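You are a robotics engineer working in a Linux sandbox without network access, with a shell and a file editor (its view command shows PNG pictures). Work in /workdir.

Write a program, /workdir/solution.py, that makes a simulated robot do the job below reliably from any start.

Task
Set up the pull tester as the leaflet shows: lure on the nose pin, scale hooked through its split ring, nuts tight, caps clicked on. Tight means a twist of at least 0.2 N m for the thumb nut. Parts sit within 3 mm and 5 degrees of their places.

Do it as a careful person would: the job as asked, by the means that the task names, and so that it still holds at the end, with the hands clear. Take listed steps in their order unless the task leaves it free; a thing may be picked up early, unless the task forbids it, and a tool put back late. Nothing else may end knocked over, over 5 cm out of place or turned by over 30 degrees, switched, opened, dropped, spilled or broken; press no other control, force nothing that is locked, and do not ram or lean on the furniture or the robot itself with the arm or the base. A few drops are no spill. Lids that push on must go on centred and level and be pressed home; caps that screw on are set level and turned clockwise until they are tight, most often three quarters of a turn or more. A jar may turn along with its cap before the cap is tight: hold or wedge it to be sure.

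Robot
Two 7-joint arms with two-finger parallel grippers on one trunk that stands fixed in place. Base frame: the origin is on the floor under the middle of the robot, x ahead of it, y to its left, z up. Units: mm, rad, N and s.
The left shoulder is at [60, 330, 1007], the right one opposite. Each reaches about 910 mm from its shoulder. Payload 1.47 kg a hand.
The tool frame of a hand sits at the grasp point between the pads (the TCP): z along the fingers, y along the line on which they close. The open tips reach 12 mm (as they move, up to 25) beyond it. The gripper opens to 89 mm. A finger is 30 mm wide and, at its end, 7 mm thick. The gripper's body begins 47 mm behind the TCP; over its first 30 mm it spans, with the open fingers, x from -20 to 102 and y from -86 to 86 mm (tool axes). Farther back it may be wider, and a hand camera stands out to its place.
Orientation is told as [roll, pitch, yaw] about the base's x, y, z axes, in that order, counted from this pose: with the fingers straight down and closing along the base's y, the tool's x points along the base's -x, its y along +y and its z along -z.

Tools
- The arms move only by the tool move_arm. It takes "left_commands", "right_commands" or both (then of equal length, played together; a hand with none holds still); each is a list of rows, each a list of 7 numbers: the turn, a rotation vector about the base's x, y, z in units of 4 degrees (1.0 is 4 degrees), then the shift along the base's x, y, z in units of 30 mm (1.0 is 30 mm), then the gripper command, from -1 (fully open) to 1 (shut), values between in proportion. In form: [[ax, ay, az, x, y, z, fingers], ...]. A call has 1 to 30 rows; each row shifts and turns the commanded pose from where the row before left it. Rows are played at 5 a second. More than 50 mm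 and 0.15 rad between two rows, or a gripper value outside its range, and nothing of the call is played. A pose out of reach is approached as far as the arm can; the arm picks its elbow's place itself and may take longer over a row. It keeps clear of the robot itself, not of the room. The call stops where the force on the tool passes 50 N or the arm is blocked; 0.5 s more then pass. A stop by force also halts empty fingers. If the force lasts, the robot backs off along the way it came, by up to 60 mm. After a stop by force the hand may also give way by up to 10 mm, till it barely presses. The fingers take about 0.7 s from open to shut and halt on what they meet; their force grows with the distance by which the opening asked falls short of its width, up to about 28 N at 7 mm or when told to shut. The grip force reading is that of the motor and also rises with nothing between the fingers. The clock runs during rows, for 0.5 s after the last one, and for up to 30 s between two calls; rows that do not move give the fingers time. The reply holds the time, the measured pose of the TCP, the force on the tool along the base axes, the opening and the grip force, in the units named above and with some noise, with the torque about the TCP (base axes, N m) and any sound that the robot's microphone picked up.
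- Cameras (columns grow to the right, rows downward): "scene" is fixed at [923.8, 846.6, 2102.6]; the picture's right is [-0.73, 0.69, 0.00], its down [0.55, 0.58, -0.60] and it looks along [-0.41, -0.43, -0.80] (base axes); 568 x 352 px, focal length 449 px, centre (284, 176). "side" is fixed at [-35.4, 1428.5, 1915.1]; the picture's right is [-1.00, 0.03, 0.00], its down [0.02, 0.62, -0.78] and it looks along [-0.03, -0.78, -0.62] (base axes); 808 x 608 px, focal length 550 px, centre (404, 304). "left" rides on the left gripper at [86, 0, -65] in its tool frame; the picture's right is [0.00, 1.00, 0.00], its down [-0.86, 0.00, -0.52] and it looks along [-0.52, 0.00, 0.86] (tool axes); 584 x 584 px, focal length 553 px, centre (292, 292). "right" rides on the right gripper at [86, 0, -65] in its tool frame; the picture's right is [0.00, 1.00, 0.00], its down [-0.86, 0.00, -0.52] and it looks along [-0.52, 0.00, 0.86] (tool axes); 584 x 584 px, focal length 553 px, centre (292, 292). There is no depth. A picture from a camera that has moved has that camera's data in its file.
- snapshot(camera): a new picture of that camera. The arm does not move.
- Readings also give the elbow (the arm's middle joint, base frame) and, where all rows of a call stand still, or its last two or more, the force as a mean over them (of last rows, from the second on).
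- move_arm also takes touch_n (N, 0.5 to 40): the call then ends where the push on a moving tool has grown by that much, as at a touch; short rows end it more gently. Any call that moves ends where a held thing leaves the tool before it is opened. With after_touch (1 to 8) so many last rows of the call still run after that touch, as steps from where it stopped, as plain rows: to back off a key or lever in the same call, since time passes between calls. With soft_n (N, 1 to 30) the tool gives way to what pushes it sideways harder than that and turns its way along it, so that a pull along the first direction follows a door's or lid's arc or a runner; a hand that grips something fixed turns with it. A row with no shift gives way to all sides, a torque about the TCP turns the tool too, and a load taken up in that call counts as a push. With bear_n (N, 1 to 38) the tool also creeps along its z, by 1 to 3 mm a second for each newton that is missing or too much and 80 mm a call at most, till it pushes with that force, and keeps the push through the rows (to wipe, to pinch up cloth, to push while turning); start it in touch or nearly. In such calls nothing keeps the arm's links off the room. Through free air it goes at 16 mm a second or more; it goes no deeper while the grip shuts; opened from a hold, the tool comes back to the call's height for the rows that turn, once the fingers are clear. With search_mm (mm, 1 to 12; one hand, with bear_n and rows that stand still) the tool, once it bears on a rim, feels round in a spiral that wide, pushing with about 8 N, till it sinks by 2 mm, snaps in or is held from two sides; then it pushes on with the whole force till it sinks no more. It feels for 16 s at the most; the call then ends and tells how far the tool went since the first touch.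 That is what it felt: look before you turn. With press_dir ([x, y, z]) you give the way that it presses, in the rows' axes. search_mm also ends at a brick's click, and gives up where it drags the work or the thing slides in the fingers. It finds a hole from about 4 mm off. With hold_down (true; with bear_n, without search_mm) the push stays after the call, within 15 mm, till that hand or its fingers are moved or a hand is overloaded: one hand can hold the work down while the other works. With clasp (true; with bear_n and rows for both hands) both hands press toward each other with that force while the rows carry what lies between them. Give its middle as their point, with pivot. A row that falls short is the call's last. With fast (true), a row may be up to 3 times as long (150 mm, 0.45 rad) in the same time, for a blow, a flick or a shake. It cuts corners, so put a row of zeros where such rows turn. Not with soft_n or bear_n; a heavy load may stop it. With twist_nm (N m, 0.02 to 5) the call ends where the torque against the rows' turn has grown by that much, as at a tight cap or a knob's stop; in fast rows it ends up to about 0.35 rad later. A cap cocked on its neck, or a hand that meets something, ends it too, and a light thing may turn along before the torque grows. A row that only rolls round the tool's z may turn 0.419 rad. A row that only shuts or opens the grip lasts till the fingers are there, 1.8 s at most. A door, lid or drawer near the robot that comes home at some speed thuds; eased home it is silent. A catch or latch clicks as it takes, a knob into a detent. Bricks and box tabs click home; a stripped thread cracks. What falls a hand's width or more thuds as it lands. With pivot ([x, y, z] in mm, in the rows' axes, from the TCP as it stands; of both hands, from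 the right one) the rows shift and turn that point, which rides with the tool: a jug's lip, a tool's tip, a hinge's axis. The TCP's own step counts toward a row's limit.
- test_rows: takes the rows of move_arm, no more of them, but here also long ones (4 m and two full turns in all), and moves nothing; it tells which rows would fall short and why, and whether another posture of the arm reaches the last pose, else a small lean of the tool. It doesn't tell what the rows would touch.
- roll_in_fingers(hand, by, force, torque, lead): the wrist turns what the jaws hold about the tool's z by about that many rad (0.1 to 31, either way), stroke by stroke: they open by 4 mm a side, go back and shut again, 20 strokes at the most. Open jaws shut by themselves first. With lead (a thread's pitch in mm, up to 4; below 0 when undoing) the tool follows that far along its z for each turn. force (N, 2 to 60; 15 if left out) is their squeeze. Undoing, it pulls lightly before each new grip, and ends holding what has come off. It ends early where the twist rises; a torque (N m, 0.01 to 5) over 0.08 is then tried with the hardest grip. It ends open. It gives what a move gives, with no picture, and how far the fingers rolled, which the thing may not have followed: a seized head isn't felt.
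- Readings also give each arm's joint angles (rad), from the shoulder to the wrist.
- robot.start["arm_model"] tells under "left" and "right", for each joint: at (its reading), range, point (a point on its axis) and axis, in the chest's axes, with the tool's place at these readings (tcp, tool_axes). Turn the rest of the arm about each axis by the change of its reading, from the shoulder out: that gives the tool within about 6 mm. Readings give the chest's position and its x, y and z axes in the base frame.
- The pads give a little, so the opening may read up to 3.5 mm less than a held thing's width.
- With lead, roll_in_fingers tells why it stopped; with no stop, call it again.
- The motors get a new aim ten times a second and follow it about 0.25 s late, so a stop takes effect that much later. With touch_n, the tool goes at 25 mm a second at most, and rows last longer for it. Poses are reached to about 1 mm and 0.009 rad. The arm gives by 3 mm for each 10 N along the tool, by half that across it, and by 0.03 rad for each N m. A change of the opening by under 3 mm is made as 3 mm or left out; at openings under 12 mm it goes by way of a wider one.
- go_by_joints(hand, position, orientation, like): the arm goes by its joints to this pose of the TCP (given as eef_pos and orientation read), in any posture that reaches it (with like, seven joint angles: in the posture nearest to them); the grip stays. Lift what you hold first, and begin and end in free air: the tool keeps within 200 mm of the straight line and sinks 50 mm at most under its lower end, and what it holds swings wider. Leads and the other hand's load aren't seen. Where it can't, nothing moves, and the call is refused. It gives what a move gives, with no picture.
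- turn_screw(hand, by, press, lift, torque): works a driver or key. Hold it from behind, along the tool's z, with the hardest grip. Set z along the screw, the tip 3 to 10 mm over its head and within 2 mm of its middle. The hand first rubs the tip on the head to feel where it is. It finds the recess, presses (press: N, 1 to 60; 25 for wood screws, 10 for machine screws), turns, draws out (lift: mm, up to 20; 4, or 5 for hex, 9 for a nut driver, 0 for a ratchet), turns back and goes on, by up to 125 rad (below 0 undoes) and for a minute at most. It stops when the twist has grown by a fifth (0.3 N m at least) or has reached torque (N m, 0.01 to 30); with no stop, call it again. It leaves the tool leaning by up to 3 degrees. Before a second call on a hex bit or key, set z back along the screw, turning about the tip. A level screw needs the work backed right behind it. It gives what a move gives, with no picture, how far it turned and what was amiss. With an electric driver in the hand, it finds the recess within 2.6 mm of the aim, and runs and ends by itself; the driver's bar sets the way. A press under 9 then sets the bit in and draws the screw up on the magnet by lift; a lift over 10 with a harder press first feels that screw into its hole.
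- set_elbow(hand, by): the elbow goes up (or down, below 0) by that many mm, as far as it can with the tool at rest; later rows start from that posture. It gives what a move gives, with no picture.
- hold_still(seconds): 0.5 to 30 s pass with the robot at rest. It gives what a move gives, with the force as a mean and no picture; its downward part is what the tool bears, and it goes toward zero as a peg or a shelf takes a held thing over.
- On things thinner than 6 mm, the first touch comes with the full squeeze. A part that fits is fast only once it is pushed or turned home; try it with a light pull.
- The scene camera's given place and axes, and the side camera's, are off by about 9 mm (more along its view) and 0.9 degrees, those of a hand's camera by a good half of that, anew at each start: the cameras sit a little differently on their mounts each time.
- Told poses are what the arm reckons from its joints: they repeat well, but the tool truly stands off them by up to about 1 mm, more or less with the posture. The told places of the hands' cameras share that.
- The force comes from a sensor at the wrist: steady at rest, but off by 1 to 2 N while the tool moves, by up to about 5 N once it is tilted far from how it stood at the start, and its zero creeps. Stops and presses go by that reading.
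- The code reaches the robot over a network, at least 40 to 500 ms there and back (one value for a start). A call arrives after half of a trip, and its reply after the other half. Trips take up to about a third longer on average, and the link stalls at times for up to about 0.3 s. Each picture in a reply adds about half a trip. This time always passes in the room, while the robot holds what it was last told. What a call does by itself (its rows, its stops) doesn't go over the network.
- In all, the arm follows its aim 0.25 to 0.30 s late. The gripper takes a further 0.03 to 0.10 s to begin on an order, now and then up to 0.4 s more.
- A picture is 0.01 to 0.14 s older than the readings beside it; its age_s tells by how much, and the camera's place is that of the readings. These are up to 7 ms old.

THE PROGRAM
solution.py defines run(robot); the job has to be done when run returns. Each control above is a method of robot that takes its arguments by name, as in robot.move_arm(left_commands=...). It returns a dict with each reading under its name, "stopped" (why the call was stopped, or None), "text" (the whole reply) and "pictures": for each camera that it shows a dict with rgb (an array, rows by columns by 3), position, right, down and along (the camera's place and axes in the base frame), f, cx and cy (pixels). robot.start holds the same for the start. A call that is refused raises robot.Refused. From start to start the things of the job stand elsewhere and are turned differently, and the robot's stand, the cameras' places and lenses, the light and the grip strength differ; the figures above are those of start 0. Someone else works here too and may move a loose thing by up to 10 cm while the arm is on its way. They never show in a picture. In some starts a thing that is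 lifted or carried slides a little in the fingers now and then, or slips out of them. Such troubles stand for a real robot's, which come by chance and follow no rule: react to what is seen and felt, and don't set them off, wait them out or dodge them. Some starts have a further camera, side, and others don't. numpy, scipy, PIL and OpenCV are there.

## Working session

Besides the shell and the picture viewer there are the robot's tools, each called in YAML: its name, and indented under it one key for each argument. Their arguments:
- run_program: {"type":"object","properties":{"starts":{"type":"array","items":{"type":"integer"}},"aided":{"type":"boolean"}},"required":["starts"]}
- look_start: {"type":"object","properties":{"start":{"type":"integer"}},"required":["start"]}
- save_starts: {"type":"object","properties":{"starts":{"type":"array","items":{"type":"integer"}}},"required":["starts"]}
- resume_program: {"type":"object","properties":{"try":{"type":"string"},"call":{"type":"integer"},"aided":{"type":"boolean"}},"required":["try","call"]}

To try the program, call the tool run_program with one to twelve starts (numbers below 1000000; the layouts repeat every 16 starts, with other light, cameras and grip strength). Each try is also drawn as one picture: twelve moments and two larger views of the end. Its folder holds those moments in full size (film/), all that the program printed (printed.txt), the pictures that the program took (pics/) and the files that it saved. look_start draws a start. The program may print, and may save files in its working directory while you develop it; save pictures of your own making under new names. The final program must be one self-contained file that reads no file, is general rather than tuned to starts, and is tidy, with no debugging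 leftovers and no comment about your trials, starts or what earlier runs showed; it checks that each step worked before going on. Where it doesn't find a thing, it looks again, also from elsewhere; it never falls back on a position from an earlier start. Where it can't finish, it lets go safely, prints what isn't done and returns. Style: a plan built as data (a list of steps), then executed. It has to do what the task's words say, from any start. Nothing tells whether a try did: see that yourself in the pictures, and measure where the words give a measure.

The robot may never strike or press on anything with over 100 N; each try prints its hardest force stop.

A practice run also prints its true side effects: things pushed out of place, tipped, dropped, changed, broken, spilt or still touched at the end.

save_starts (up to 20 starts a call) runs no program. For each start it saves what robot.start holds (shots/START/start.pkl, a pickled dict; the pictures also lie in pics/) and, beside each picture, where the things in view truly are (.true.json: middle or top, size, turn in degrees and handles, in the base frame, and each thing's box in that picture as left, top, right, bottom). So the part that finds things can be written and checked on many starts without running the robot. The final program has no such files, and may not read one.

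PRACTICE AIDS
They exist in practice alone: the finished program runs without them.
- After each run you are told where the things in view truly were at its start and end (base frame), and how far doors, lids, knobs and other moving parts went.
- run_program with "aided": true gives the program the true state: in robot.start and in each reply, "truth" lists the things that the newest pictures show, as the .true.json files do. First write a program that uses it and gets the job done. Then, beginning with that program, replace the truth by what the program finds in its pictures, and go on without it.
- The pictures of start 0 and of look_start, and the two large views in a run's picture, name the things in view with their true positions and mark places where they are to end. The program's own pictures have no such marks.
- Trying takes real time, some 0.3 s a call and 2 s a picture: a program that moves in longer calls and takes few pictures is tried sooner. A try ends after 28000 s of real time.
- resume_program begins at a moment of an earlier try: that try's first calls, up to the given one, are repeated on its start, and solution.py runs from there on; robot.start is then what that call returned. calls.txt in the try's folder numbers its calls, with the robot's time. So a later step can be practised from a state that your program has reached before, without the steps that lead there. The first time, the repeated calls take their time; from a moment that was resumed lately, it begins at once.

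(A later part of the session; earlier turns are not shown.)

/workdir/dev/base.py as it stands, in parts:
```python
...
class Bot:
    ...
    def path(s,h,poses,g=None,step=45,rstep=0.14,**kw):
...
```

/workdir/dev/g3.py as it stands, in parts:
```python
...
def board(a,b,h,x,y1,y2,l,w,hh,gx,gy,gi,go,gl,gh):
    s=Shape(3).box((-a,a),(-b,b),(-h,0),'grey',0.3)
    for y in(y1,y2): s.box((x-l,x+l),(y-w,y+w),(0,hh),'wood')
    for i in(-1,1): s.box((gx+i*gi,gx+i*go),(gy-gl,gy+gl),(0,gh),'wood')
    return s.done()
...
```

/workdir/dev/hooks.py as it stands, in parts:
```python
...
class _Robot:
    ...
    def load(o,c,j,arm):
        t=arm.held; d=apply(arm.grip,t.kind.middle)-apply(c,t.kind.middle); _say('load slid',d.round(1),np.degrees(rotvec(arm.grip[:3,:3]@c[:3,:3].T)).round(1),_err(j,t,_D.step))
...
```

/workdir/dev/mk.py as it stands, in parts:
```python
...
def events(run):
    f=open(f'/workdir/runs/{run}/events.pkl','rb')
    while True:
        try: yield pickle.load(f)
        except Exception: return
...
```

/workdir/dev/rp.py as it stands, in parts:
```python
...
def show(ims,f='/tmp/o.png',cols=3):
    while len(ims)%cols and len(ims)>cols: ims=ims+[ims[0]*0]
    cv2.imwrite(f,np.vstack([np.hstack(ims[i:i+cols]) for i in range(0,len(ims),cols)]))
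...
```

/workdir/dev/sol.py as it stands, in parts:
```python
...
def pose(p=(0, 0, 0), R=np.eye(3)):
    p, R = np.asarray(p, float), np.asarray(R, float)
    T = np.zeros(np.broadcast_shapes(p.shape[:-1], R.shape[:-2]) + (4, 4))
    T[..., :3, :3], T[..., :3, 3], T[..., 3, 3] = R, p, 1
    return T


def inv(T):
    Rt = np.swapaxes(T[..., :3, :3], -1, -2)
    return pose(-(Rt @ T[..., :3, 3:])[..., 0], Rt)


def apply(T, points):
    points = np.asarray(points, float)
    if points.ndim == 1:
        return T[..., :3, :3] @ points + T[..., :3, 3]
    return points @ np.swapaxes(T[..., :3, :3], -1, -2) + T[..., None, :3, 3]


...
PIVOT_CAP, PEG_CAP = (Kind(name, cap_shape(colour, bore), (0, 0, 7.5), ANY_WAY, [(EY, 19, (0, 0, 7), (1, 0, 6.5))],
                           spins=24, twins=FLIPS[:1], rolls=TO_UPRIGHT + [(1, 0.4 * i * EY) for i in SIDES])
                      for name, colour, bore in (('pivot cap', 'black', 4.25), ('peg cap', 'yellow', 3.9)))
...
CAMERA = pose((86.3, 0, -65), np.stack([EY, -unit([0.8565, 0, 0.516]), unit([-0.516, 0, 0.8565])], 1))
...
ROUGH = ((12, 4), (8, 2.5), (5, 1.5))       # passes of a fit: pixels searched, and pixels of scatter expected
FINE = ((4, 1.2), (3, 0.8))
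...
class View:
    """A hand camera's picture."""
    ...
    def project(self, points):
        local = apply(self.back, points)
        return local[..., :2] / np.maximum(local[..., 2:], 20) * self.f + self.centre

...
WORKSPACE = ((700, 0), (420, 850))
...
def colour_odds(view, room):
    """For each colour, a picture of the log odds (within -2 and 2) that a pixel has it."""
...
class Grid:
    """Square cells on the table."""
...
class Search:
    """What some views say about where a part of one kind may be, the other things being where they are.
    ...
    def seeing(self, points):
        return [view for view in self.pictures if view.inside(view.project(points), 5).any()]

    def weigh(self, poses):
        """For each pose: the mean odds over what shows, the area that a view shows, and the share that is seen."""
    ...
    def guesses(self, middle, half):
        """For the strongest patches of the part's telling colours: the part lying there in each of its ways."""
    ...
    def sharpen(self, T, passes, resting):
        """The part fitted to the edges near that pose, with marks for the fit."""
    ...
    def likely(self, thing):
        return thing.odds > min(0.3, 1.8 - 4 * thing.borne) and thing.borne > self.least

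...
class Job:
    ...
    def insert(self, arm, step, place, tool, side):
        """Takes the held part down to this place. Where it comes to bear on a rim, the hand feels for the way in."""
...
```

```bash
cd /workdir && cat > /tmp/track.py <<'EOF'
import sys,glob,json,cv2,numpy as np,os
run=sys.argv[1]; c=np.array(eval(sys.argv[2]),float); half=float(sys.argv[3]); lo,hi=int(sys.argv[4]),int(sys.argv[5]); N=int(sys.argv[6]) if len(sys.argv)>6 else 40
calls=[l.split() for l in open(f'runs/{run}/calls.txt')]
snaps=[l for l in calls if l[3]=='snapshot']
fs=[f for f in sorted(glob.glob(f'runs/{run}/pics/*.json')) if not os.path.basename(f).startswith('000')]
print(len(fs),len(snaps),fs[:2],fs[-1])
T=np.uint8(255*np.linspace(0,1,256)**.65); ims=[]
for f,s in zip(fs,snaps):
    if not lo<=int(s[0])<=hi: continue
    d=json.load(open(f)); R=np.array([d['right'],d['down'],d['along']]); l=R@(c-d['position'])
    if l[2]<50: continue
    p=l[:2]/l[2]*d['f']+292
    if (p<10).any() or (p>574).any(): continue
    h=half/l[2]*d['f']; z=80/h
    im=cv2.warpAffine(T[cv2.imread(f[:-4]+'png')],np.array([[z,0,80-z*p[0]],[0,z,80-z*p[1]]]),(160,160),flags=cv2.INTER_CUBIC)
    cv2.putText(im,f'{s[0]} {float(s[1]):.0f}s {os.path.basename(f)[:5]}',(2,12),0,.42,(0,255,255),1); ims.append(im)
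print(len(ims))
if len(ims)>N: ims=[ims[int(i)] for i in np.linspace(0,len(ims)-1,N)]
while len(ims)%8: ims.append(ims[0]*0)
cv2.imwrite(sys.argv[7] if len(sys.argv)>7 else '/tmp/o.png',np.vstack([np.hstack(ims[i:i+8]) for i in range(0,len(ims),8)]))
EOF
python3 /tmp/track.py 023_start128 "(675,-161,780)" 70 0 900 48; python3 /tmp/track.py 023_start127 "(638,-273,758)" 60 0 900 40 /tmp/o2.png
```

```text
172 172 ['runs/023_start128/pics/006_left.json', 'runs/023_start128/pics/009_left.json'] runs/023_start128/pics/940_right.json
49
129 129 ['runs/023_start127/pics/006_left.json', 'runs/023_start127/pics/009_left.json'] runs/023_start127/pics/733_right.json
26
```

View /tmp/o.png

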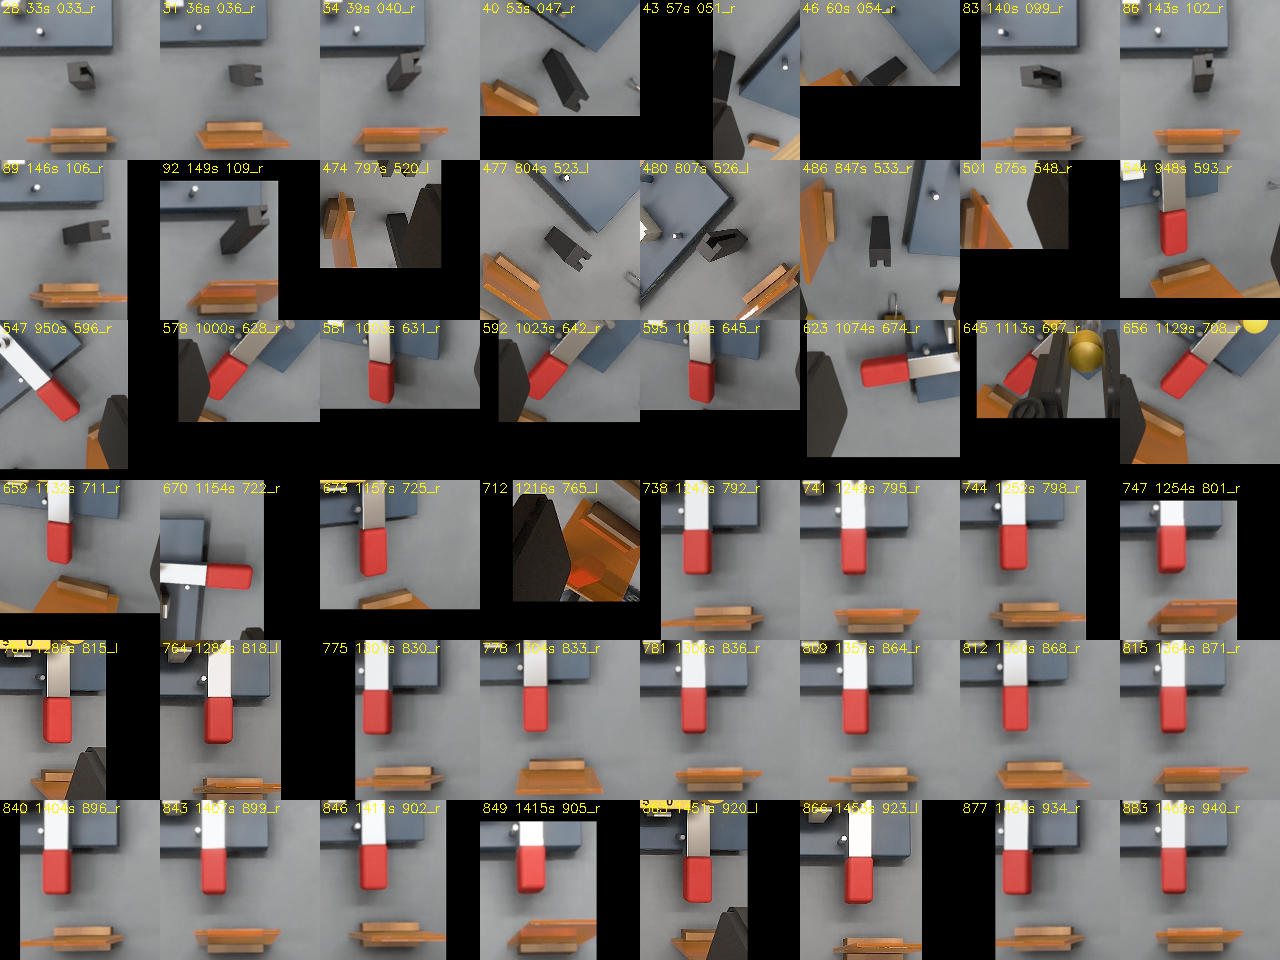

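View /tmp/o2.png

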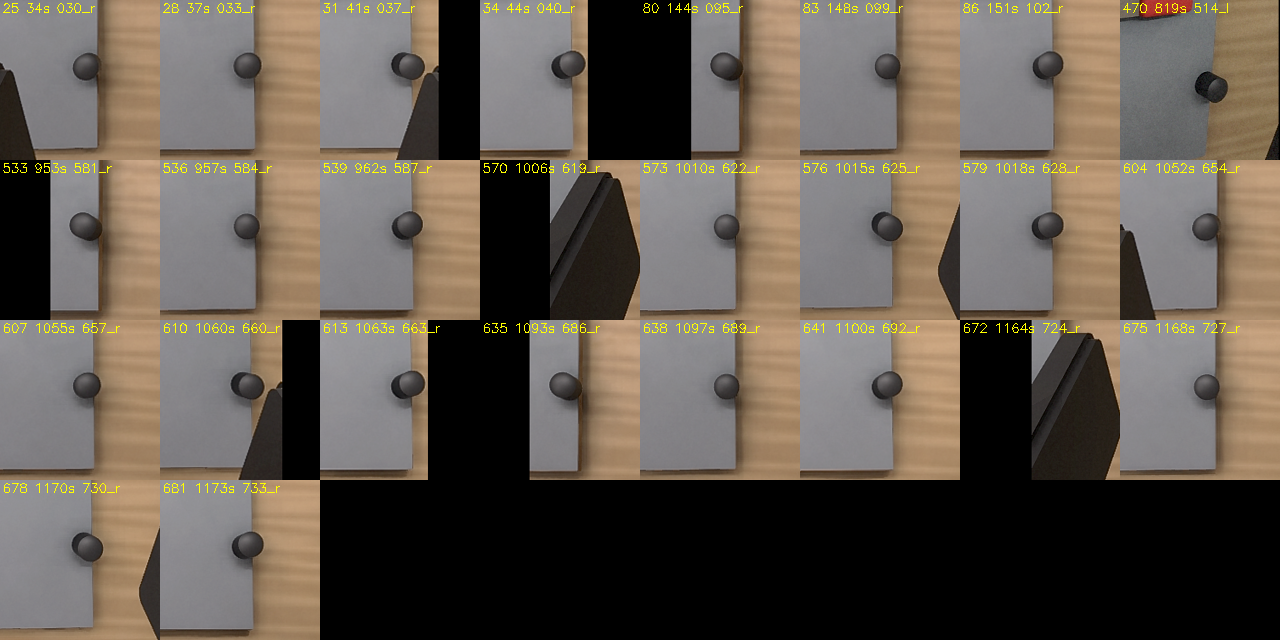

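```bash
cd /workdir && sed -n 470,545p runs/023_start128/calls.txt | tr '\n' ';'; echo; cat > /tmp/mont.py <<'EOF'
import sys,glob,json,cv2,numpy as np,os
run=sys.argv[1]; lo,hi=int(sys.argv[2]),int(sys.argv[3]); S=int(sys.argv[4]) if len(sys.argv)>4 else 320; C=1280//S
snaps=[l.split() for l in open(f'runs/{run}/calls.txt') if 'snapshot' in l]
fs=[f for f in sorted(glob.glob(f'runs/{run}/pics/*.json'),key=lambda f:int(os.path.basename(f).split('_')[0])) if not os.path.basename(f).startswith('000')]
T=np.uint8(255*np.linspace(0,1,256)**.65); ims=[]
for f,s in zip(fs,snaps):
    if not lo<=int(s[0])<=hi: continue
    d=json.load(open(f)); im=cv2.resize(T[cv2.imread(f[:-4]+'png')],(S,S),interpolation=cv2.INTER_AREA)
    p,a=np.array(d['position']),np.array(d['along']); print(s[0],s[1],os.path.basename(f),p.round(),a.round(2),'hit',(p+a*(745-p[2])/a[2]).round())
    cv2.putText(im,f'{s[0]} {float(s[1]):.0f}s',(2,14),0,.5,(0,255,255),1); ims.append(im)
while len(ims)%C: ims.append(ims[0]*0)
cv2.imwrite('/tmp/o.png',np.vstack([np.hstack(ims[i:i+C]) for i in range(0,len(ims),C)]))
EOF
python3 /tmp/mont.py 023_start128 476 548
```

```text
470 791.4 s snapshot;471 793.9 s go_by_joints;472 796.0 s go_by_joints;473 796.8 s move_arm;474 796.9 s snapshot;475 801.9 s go_by_joints;476 803.4 s move_arm;477 803.5 s snapshot;478 806.3 s go_by_joints;479 807.1 s move_arm;480 807.1 s snapshot;481 839.4 s go_by_joints;482 840.1 s move_arm;483 843.4 s go_by_joints;484 844.9 s move_arm;485 846.5 s move_arm;486 846.6 s snapshot;487 848.2 s move_arm;488 851.8 s move_arm;489 853.0 s move_arm;490 855.6 s move_arm;491 857.9 s go_by_joints;492 858.7 s move_arm;493 863.1 s move_arm;494 863.1 s snapshot;495 866.0 s move_arm;496 867.0 s move_arm;497 869.4 s move_arm;498 871.0 s move_arm;499 873.4 s go_by_joints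;500 875.0 s move_arm;501 875.0 s snapshot;502 877.8 s go_by_joints;503 878.7 s go_by_joints;504 879.5 s move_arm;505 879.5 s snapshot;506 888.4 s go_by_joints;507 889.9 s go_by_joints;508 890.6 s move_arm;509 893.4 s move_arm;510 893.5 s snapshot;511 895.0 s move_arm;512 898.8 s move_arm;513 899.8 s move_arm;514 902.6 s move_arm;515 906.0 s go_by_joints;516 906.8 s move_arm;517 909.8 s move_arm;518 909.9 s snapshot;519 911.2 s move_arm;520 914.2 s move_arm;521 915.1 s move_arm;522 915.2 s snapshot;523 917.4 s move_arm;524 917.4 s snapshot;525 918.6 s move_arm;526 920.7 s move_arm;527 924.2 s move_arm;528 925.9 s move_arm;529 926.6 s move_arm;530 926.7 s snapshot;531 928.9 s move_arm;532 928.9 s snapshot;533 930.3 s move_arm;534 932.2 s move_arm;535 937.5 s move_arm;536 939.0 s move_arm;537 939.7 s move_arm;538 939.8 s snapshot;539 941.4 s move_arm;540 943.8 s move_arm;541 945.2 s move_arm;542 946.9 s go_by_joints;543 947.7 s move_arm;544 947.8 s snapshot;545 949.6 s go_by_joints;
477 803.5 523_left.json [675. -73. 964.] [ 0.   -0.44 -0.9 ] hit [ 675. -180.  745.]
480 807.1 526_left.json [ 630. -240.  965.] [ 0.21  0.38 -0.9 ] hit [ 683. -148.  745.]
486 846.6 533_right.json [668. -78. 919.] [ 0.05 -0.51 -0.86] hit [ 678. -182.  745.]
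494 863.1 541_right.json [ 442. -114.  869.] [ 0.   -0.52 -0.85] hit [ 442. -189.  745.]
501 875.0 548_right.json [521.  56. 938.] [ 0.22 -0.38 -0.9 ] hit [569. -26. 745.]
505 879.5 552_right.json [643. -66. 938.] [-0.37  0.22 -0.9 ] hit [563. -20. 745.]
510 893.5 558_right.json [ 561. -140.  920.] [ 0.17  0.35 -0.92] hit [593. -74. 745.]
518 909.9 566_right.json [ 861. -138.  900.] [-0.36 -0.   -0.93] hit [ 801. -139.  745.]
522 915.2 570_right.json [ 861. -139.  876.] [-0.37 -0.   -0.93] hit [ 809. -139.  745.]
524 917.4 572_right.json [ 860. -138.  899.] [-0.37 -0.   -0.93] hit [ 799. -139.  745.]
530 926.7 578_right.json [ 862. -137.  870.] [-0.37 -0.01 -0.93] hit [ 813. -138.  745.]
532 928.9 580_right.json [ 862. -137.  899.] [-0.36 -0.01 -0.93] hit [ 802. -138.  745.]
538 939.8 587_right.json [ 860. -138.  871.] [-0.35 -0.01 -0.94] hit [ 813. -139.  745.]
544 947.8 593_right.json [787. -61. 956.] [-0.22 -0.38 -0.9 ] hit [ 736. -150.  745.]
547 950.4 596_right.json [ 743. -227.  957.] [-0.    0.43 -0.9 ] hit [ 742. -125.  745.]
```

View /tmp/o.png

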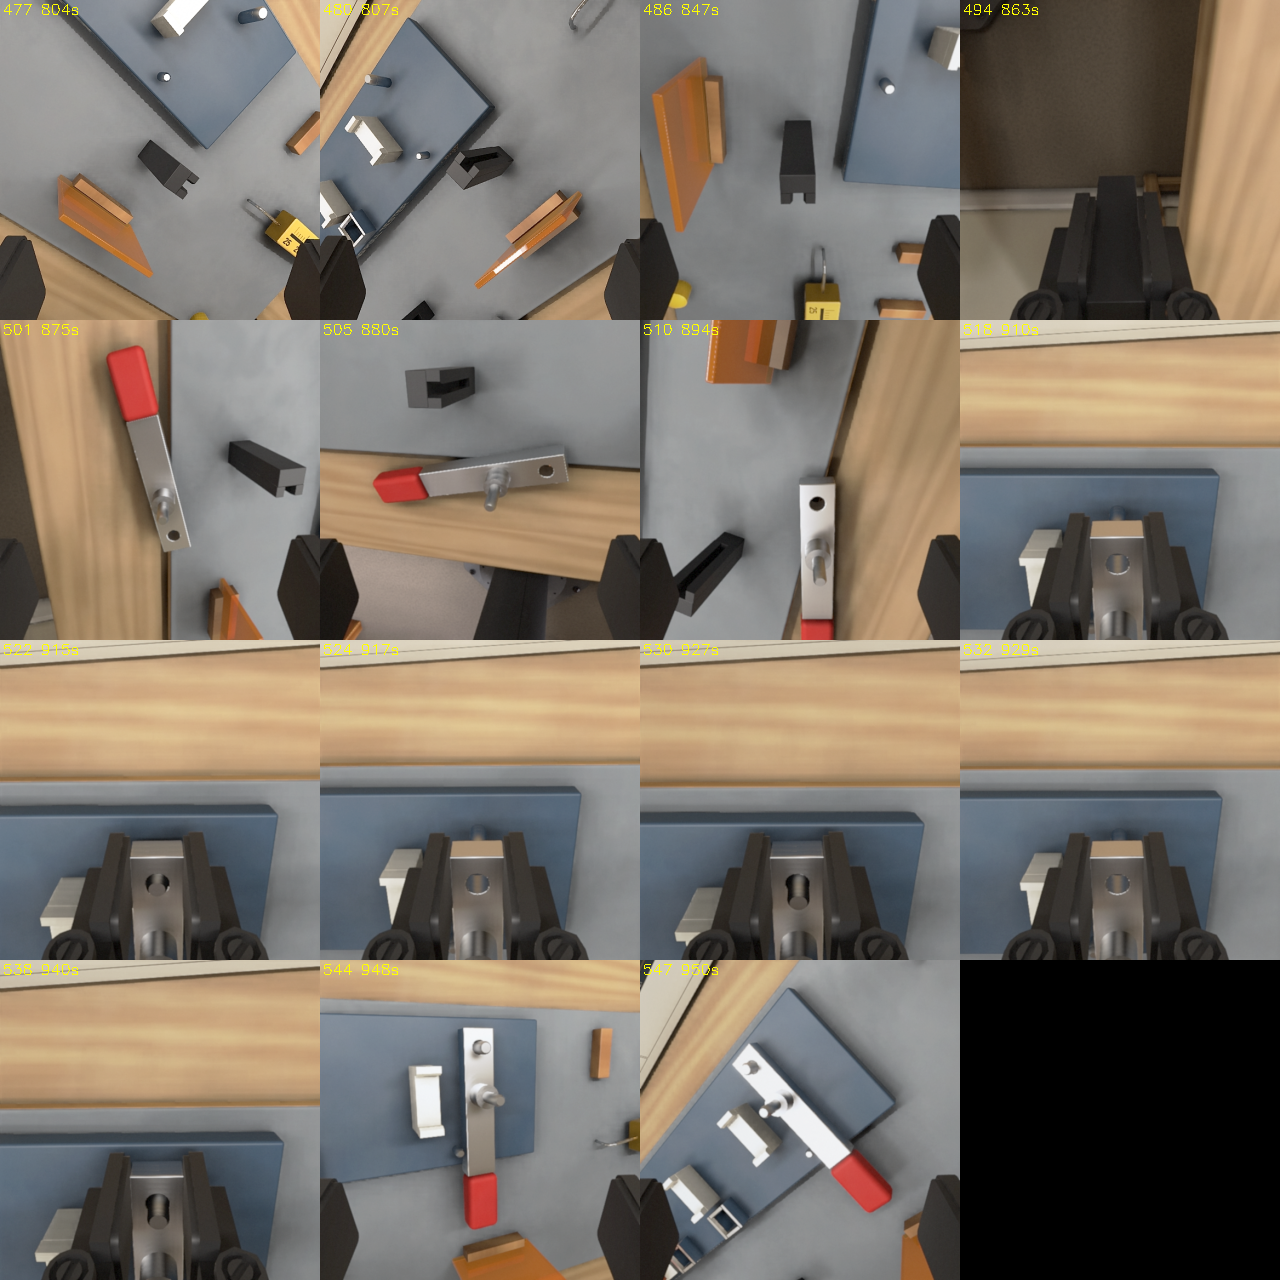

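```bash
cd /workdir && cat src/e_arm.py | sed -n 1,200p; cat dev/t9.py
```

```text
# ---------------------------------------------------------------------------
# The arms
# ---------------------------------------------------------------------------

class Setback(Exception):
    """Something did not go as it should; the step is taken up again from a new look."""


class Miss(Setback):
    """The fingers can't get hold of the part as it lies."""


class Slip(Setback):
    """The part has left the fingers."""


class Impasse(Exception):
    """The job can't go on."""


DOWN = np.diag([-1.0, 1.0, -1.0])
SHOULDER = (60, 330, 0)
LINKS = np.array([(0, 0, 0), (0, 0, 293), (52.5, 0, 0), (-77.5, 0, 342.5), (0, 0, 0), (-76, 0, 97), (0, 0, 149.8)])
REACH = 642.0               # of the wrist from the shoulder
STEEPEST = 1.1              # lean of the tool
CARRY_HEIGHT = 115.0        # over the table, for the lowest point of a hand and its load
QUICK, STEADY, SLOW = 40.0, 5.0, 1.5      # mm in a row


class Arm:
    def __init__(self, robot, name, readings):
        self.robot, self.name, self.readings = robot, name, readings
        self.side = 1 if name == 'left' else -1
        self.shoulder = readings['chest position'] + np.multiply(SHOULDER, (1, self.side, 1))
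        self.lens = Lens()
        self.opening, self.parked, self.snapped = WIDEST, False, False
        self.held = self.grip = None        # the thing in the fingers, and its pose in the tool's frame

    # -- geometry, for postures with the elbow straight up

    def joints(self, T):
        """The joint angles for these poses of the tool, and the wrist's distance from the shoulder."""
        upper, fore = LINKS[1] + LINKS[2], LINKS[3]
        a, b, z = norm(upper), norm(fore), T[..., :3, 2]
        flange = T[..., :3, 3] - (LINKS[5] + LINKS[6])[2] * z - self.shoulder
        along = unit(flange)
        for _ in range(8):
            aside = unit(dot(along, z)[..., None] * z - along)
            wrist = flange - LINKS[5, 0] * aside
            span = np.clip(norm(wrist), 100, a + b - 0.01)
            heading, slope = np.arctan2(wrist[..., 1], wrist[..., 0]), np.arccos(unit(wrist)[..., 2])
            lift = slope - np.arccos((a * a + span ** 2 - b * b) / (2 * a * span)) - math.atan2(upper[0], upper[2])
            drop = slope + np.arccos((b * b + span ** 2 - a * a) / (2 * b * span)) - math.atan2(fore[0], fore[2])
            along = np.stack([np.sin(drop) * np.cos(heading), np.sin(drop) * np.sin(heading), np.cos(drop)], -1)
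        elbow = np.stack([-np.sin(heading), np.cos(heading), 0 * heading], -1)
        bend, x = np.cross(z, aside), T[..., :3, 0]
        twist = np.arctan2(dot(np.cross(elbow, bend), along), dot(elbow, bend))
        roll = np.arctan2(dot(np.cross(x, aside), z), -dot(aside, x))
        return np.stack([-self.side * heading, lift, 0 * lift, drop - lift, -self.side * twist,
                         np.arccos(np.clip(dot(along, z), -1, 1)), -self.side * roll], -1), norm(wrist)

    def tool(self, joints):
        T = pose(self.shoulder)
        for i, link in enumerate(LINKS):
            T = T @ pose(R=rot(joints[..., i, None] * (EY if i % 2 else -self.side * EZ))) @ pose(link)
        return T @ pose(R=rot(PI * EZ))

    def strain(self, T):
        """A cost for each pose of the tool: it grows near the arm's limits and is infinite beyond them."""
        q, span = self.joints(T)
        left = np.min([(REACH - span) / 30, (span - 260) / 60, (2.85 - np.abs(q[..., 6])) / 0.4,
                       (q[..., 5] - 0.25) / 0.25, (2.6 - q[..., 5]) / 0.3, (1.9 - np.abs(q[..., 4])) / 0.5], axis=0)
        return np.where(left > 0, np.maximum(1 - left, 0), np.inf)

    def raised(self, T, rise):
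        """That pose so much higher, and drawn in toward the shoulder as far as the reach needs it."""
        T = shifted(T, rise * EZ)
        for _ in range(40):
            if self.joints(T)[1] > REACH:
                T = shifted(T, 3 * unit((self.shoulder - T[:3, 3]) * (1, 1, 0)))
        return T

    def outline(self):
        """Points on the hand and on its load, in the tool's frame."""
        load = [apply(self.grip, self.held.shape.skin)] if self.held else []
        return np.vstack([hand_outline(18, round(self.read('gripper_width') / 10 + 0.4) * 10)] + load)

    def above(self, T, table):
        return self.raised(T, max(0.0, table + CARRY_HEIGHT - apply(T, self.outline())[:, 2].min()))

    # -- readings

    def read(self, what):
        return np.array(self.readings[f'{self.name}_{what}'], float)

    @property
    def T(self):
        return pose(self.read('eef_pos') + self.lens.shift,
                    Rotation.from_euler('xyz', self.read('orientation')).as_matrix() @ DOWN)

    def listen(self, reply):
        self.snapped |= 'snap' in reply['text'].partition('heard')[2]
        return reply

    def look(self):
        picture = self.listen(self.robot.snapshot(camera=self.name))['pictures'][self.name]
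        return View(picture, self.lens, self.lens.tool(picture, self.read('eef_pos')), self.read('gripper_width'))

    # -- moves

    def call(self, control, **arguments):
        """Runs a control, and tells whether it was stopped."""
        self.parked = False
        self.readings.update(self.listen(control(**arguments)))
        if self.held:
            self.held.T = self.T @ self.grip
            if self.read('gripper_width') < min(hold[1] for hold in self.held.kind.holds) * 0.5:
                thing, self.held = self.held, None
                raise Slip(f'the {thing.kind.name} slipped out of the fingers')
        return bool(self.readings['stopped'])

    def play(self, poses, **options):
        """Plays one row for each pose, and tells whether they were stopped."""
        grip = 1 - 2 * self.opening / WIDEST
        rows = [np.round([*rotvec(B[:3, :3] @ A[:3, :3].T) / math.radians(4), *(B - A)[:3, 3] / 30, grip], 5).tolist()
                for A, B in itertools.pairwise([self.T, *poses])]
        return any(self.call(self.robot.move_arm, **{f'{self.name}_commands': rows[i:i + 30]}, **options)
                   for i in range(0, len(rows), 30))

    def stay(self, rows=1, **options):
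        return self.play([self.T] * rows, **options)

    def follow(self, legs, **options):
        """Goes in straight lines through (pose, mm in a row) pairs, and tells whether it was stopped."""
        poses, at = [], self.T
        for T, pace in legs:
            turn, shift = rotvec(T[:3, :3] @ at[:3, :3].T), T[:3, 3] - at[:3, 3]
            count = math.ceil(max(norm(shift) / pace, norm(turn) / min(0.14, pace / 50), 0.1))
            poses += [pose(at[:3, 3] + share * shift, rot(share * turn) @ at[:3, :3])
                      for share in np.arange(1, count + 1) / count]
            at = T
        return self.play(poses, **options)

    def move(self, *legs, **options):
        if self.follow(legs, **options):
            raise Setback('the hand met something on its way')

    def fingers(self, opening):
        self.opening = min(opening, WIDEST)
        self.stay()

    def hazard(self, route, ground):
        """The lack of room for the hand and its load, summed along the way, as the joints turn from pose to pose."""
        ends = np.vstack([self.read('joint angles'), self.joints(np.array(route))[0]])
        points = apply(self.tool(np.linspace(ends[:-1], ends[1:], 20)), self.outline())
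        lack = 15 - np.minimum(ground.gap(points, 20), points[..., 2].min(-1) - ground.table - 75)
        return (np.maximum(lack[1:], 0) * norm(np.diff(points, axis=0)).max(-1)).sum() / 30

    def travel(self, T, ground):
        """Goes there through free air: straight, or else by way of higher poses."""
        def detours(T):
            return [], [self.raised(T, 60)], [self.raised(shifted(T, -120 * EX * (T[0, 3] > 500)), 130)]

        least, best = self.hazard([T], ground), []
        for lift, first, last in itertools.product((0, 0.2, 0.4), detours(self.T), detours(T)):
            line = np.linspace(*self.joints(np.array([[self.T, *first][-1], [*last, T][0]]))[0], 5)[1:-1]
            stops = first + (list(self.tool(line - lift * np.eye(7)[1])) if lift else []) + last
            if 0 < 3 * len(stops) < least and np.isfinite(self.strain(np.array(stops))).all():
                cost = self.hazard([*stops, T], ground) + 3 * len(stops)
                least, best = min((least, best), (cost, stops), key=operator.itemgetter(0))
        for stop in (*best, T):
            self.swing_to(stop)
        self.stay()

    def swing_to(self, T):
        """Turns the joints evenly till the tool has this pose."""
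        joints, angles = self.joints(T)[0], Rotation.from_matrix(T[:3, :3] @ DOWN).as_euler('xyz')
        try:
            stopped = self.call(self.robot.go_by_joints, hand=self.name, position=(T[:3, 3] - self.lens.shift).tolist(),
                                orientation=angles.tolist(), like=joints.tolist())
        except self.robot.Refused:
            count = 2 + int(np.abs(joints - self.read('joint angles')).max() / 0.1)
            way = self.tool(np.linspace(self.read('joint angles'), joints, count))[1:-1]
            stopped = self.follow([(stop, QUICK) for stop in (*way, T)])
        if stopped:
            raise Setback('the arm was stopped on its way')

    def park(self, ground):
        if not self.parked:
            self.travel(pose(self.shoulder + (330, 60 * self.side, 80), rot(PI * EZ) @ DOWN), ground)
            self.parked = True
from rp import *
def survey(r,verbose=True):
    class R: Refused=KeyError; start={'chest position':np.array([0,0,1006.9])}
    j=r.j=Job(R); n0=[e for e in r.E if e['what']=='gather'][0]['state']['n']
    A=[r.view(n) for n in sorted(r.V) if n<=n0]; views,close=A[:-8],A[-8:]
    found=find_board(views); board,bed=Thing(BOARD,found),Thing(BED,found@pose(BED_ON_BOARD))
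    calibrate(views,[board,bed],ROUGH[:2],1)
    for arm in j.arms: arm.lens.grey=board_grey([v for v in views if v.lens is arm.lens],board,bed)
    j.room=Room(board,bed); j.room.add_leaflet(views)
    for k in range(1):
        t=time.time(); calibrate(A,[board,bed],ROUGH+FINE,6)
        if verbose: print('  bed',bed.T[:3,3],np.degrees(rotvec(bed.T[:3,:3])[2]).round(2),np.array([np.divide(*support([v],bed,[bed])) for v in close]),[np.r_[a.lens.mount[:3],a.lens.mount[3:]*1e3,a.lens.shift].round(1) for a in j.arms],'%.1fs'%(time.time()-t))
    j.room.level()
    colour_odds.cache_clear()
    j.room.chart_table(views); D.truth=list({(t['name'],tuple(t['centre'])):t for v in A for t in v.truth}.values())
    return j,views,close
if __name__=='__main__':
  for run in sys.argv[1:]:
    print(run); survey(Run(run,62))
```

```bash
cd /workdir && cat > dev/clean.py <<'EOF'
"""replay of a clean run from its pictures"""
from rp import *
import json
class Clean:
    def __init__(s,run):
        d=f'/workdir/runs/{run}'; s.run=run
        snaps=[int(l.split()[0]) for l in open(d+'/calls.txt') if 'snapshot' in l]
        fs=[f for f in sorted(glob.glob(d+'/pics/*.json'),key=lambda f:int(os.path.basename(f).split('_')[0])) if not os.path.basename(f).startswith('000')]
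        s.F=dict(zip(snaps,fs)); s.ns=snaps
        class R: Refused=KeyError; start={'chest position':np.array([0,0,1006.9])}
        s.j=Job(R)
    def view(s,n,w=89):
        f=s.F[n]; p={k:np.array(v) if type(v) is list else v for k,v in json.load(open(f)).items()}; p['rgb']=cv2.imread(f[:-4]+'png')[...,::-1].copy()
        u,_,vt=np.linalg.svd(np.stack([p[k] for k in('right','down','along')],1)); T=pose(p['position'],u@vt)@inv(CAMERA)
        v=View(p,s.j.arms['right' in os.path.basename(f)].lens,T,w); v.rgb=p['rgb']; v.n=n; return v
    def survey(s,gather=True):
        j=s.j; it=iter(s.ns); high=[]
        for n in s.ns:
            if json.load(open(s.F[n]))['position'][2]<1150: break
            high.append(n)
        rest=iter(s.ns[len(high):])
        s.views=[s.view(n) for n in high]
        j.sweep=lambda shift:list(s.views); j.close_views=lambda *a,**k:[s.view(next(rest)) for _ in range(4)]
        if not gather: j.gather=lambda *a,**k:None
        j.survey(); return j
EOF
cat > /tmp/b.py <<'EOF'
import sys; sys.path.insert(0,'/workdir/dev')
from clean import *
import multiprocessing as mp
def f(run):
    c=Clean(run); j=c.survey(False); del j.sweep,j.close_views,j.gather
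    pickle.dump((_state_(j),[v.n for v in c.views],[v.own for v in c.views]),open(f'/tmp/sv_{run}.pkl','wb'))
    r=j.room; g=r.grid
    print(run,r.board.T[:3,3].round(),r.table,[a.lens.grey for a in j.arms])
    im=np.uint8(r.bare*255)[::-1,::-1]; return cv2.resize(im,None,fx=1.5,fy=1.5,interpolation=cv2.INTER_NEAREST)
_state_=rp_state=__import__('rp')._state
with mp.Pool(2) as p: ims=p.map(f,['023_start127','023_start128'])
show(ims,cols=2)
EOF
time timeout 400 python3 /tmp/b.py; ./dev/x 200 <<'EOF'
for p in sorted(glob.glob('/workdir/runs/02[012]_start*')):
    run=os.path.basename(p)
    e=next(e for e in mk.events(run) if e['what']=='step'); st=e['state']; B=st['things'][0][1]
    g=Grid(*WORKSPACE,4.0); bare=np.unpackbits(st['bare'])[:np.prod(g.shape)].reshape(g.shape)>0
    ys=[int((B[1,3]+dy-g.origin[1])/4) for dy in (-300,-150,0,150,300)]; x0=int((B[0,3]-g.origin[0])/4)
    print(run,int(run[9:])%16,B[:2,3].round(),[int(round(4*np.argmin(np.r_[bare[:x0,y][::-1],False]))) for y in ys])
EOF
```

```text
023_start128 [696. -32. 750.] 740.0810387767782 [array([109., 107., 105.]), array([109., 111., 110.])]
023_start127 [695.  71. 750.] 740.0345543391431 [array([92., 92., 94.]), array([104., 102., 105.])]
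020_start80 0 [694. -30.] [208, 208, 208, 208, 208]
020_start84 4 [645.  70.] [208, 208, 208, 208, 208]
020_start85 5 [645.  70.] [208, 208, 172, 208, 208]
020_start88 8 [645.  20.] [208, 208, 164, 208, 208]
020_start89 9 [645.  20.] [208, 208, 164, 208, 208]
020_start90 10 [ 645. -180.] [212, 212, 200, 180, 208]
020_start91 11 [645.  20.] [208, 208, 140, 208, 208]
020_start93 13 [644. -80.] [208, 208, 176, 204, 208]
021_start100 4 [645.  70.] [208, 208, 208, 208, 208]
021_start102 6 [645. -79.] [208, 208, 208, 208, 208]
021_start105 9 [645.  20.] [208, 208, 208, 208, 208]
021_start107 11 [645.  20.] [208, 208, 208, 208, 208]
021_start108 12 [695. 121.] [204, 208, 208, 204, 204]
021_start94 14 [645.  20.] [208, 208, 208, 208, 208]
021_start97 1 [695.  20.] [208, 208, 208, 208, 208]
021_start99 3 [695. -29.] [208, 208, 204, 208, 208]
022_start109 13 [645. -80.] [244, 280, 248, 204, 220]
022_start111 15 [695.  70.] [208, 208, 208, 208, 208]
022_start114 2 [695.  70.] [208, 208, 208, 208, 208]
022_start115 3 [695. -30.] [208, 208, 208, 204, 208]
022_start117 5 [645.  70.] [212, 208, 208, 208, 208]
022_start119 7 [645.  20.] [212, 212, 208, 208, 208]
022_start120 8 [645.  20.] [208, 208, 208, 212, 208]
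022_start122 10 [ 645. -180.] [208, 212, 200, 208, 208]
real	0m16.484s
user	0m30.491s
sys	0m0.703s
```

View /tmp/o.png

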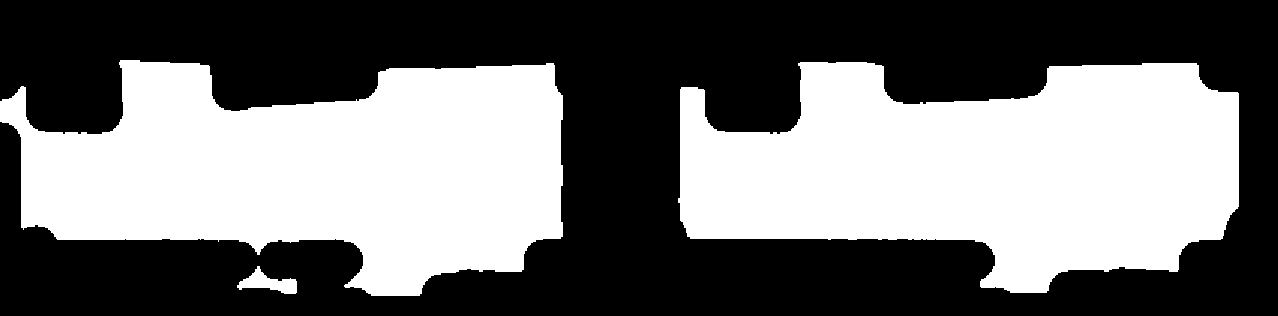

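```bash
cd /workdir && echo "set-downs: $(cat runs/02[012]_*/mycalls.txt | grep -c "'touch_n': 3}")  touched: $(cat runs/02[012]_*/mycalls.txt | grep "'touch_n': 3}" | grep -c stopped)"; cat runs/02[012]_*/mycalls.txt | grep "'touch_n': 3}" | grep -v stopped | cut -c1-200 | head; cat runs/02[012]_*/mycalls.txt | grep "'touch_n': 3}" | grep -o "stopped in row [0-9]*\|n[0-9][0-9]* " | paste - - | sort | uniq -c | head -20
./dev/x 400 <<'EOF'
from clean import *
c=Clean('023_start127'); j=c.survey(False); V=c.views; del j.gather
tr=dict(name='pivot cap',centre=np.array([638,-273,758.]),tilt=0,yaw=0); D.truth=[tr]
s=Search(PIVOT_CAP,V,j.room,j.room.things)
T=pose((638,-273,750)); print('weigh',s.weigh(T))
th=s.sharpen(T,ROUGH[1:]+FINE,True); print(cmp(th),th.odds,th.borne,th.merit,s.likely(th))
G=s.guesses(*WORKSPACE); print([apply(g[0],PIVOT_CAP.middle).round() for g in G])
ims=[]
for v in s.seeing(T[None,:3,3]):
    p=(v.project(np.array([638,-273,762.]))/2).astype(int); o=colour_odds(v,j.room)
    crop=lambda a:cv2.resize(np.pad(a,((30,30),(30,30))+((0,0),)*(a.ndim-2))[p[1]+10:p[1]+50,p[0]+10:p[0]+50],(200,200),interpolation=cv2.INTER_NEAREST)
    ims+=[crop(v.small[...,::-1].copy()),cv2.cvtColor(crop(np.uint8(np.float32(o['black'])*60+128)),cv2.COLOR_GRAY2BGR),cv2.cvtColor(crop(np.uint8(np.float32(o['grey'])*60+128)),cv2.COLOR_GRAY2BGR)]
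    r,g,b=np.log(v.small[p[1]-2:p[1]+3,p[0]-2:p[0]+3]/v.lens.grey+.08).reshape(-1,3).T; print(v.n,((r+g+b)/3).mean().round(2),((r+g+b)/3).std().round(2),(r-g).mean().round(3),(g-b).mean().round(3))
show(ims,cols=6)
EOF
```

```text
set-downs: 36  touched: 34
541 1148.3 mo r n9 {'touch_n': 3} [580.4, 73.3, 793.4] [0.002, 0.86, -1.574] F[0.5, 0.4, 1.3] M[-0.22, 0.07, 0.05] w28.0 28.1 
512 1050.3 mo r n9 {'touch_n': 3} [539.3, -122.3, 777.3] [0.007, 0.55, -1.568] F[-0.7, -0.4, -1.0] M[0.16, -0.09, -0.06] w27.9 28.0 
      7 n10 	stopped in row 10
      1 n10 	stopped in row 2
      2 n10 	stopped in row 9
      1 n9 	n10 
      1 n9 	stopped in row 2
      1 n9 	stopped in row 4
      3 n9 	stopped in row 8
     16 n9 	stopped in row 9
      1 stopped in row 10	n9 
      1 stopped in row 7	n9 
      1 stopped in row 8	n9 
weigh (np.float64(1.7671648204702937), np.float64(352.3059282115983), np.float64(1.0))
pivot cap at [ 638.5 -272.7  757.8] tilt 0.0 /0 err [ 0.5  0.3 -0.2] dyaw 0 1.8324983794261223 0.7272781390211238 40.24704358850104 True
[array([ 448., -170.,  748.]), array([624.,  90., 758.]), array([ 472., -110.,  748.]), array([372., 110., 748.]), array([464., 162., 748.]), array([ 472., -366.,  748.]), array([ 472., -534.,  748.]), array([ 476., -462.,  748.]), array([ 476., -294.,  748.]), array([ 428., -374.,  748.])]
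25 -0.83 0.22 0.04 0.022
28 -0.84 0.25 0.046 0.017
31 -0.81 0.22 0.046 0.019
34 -0.79 0.24 0.041 0.02
```

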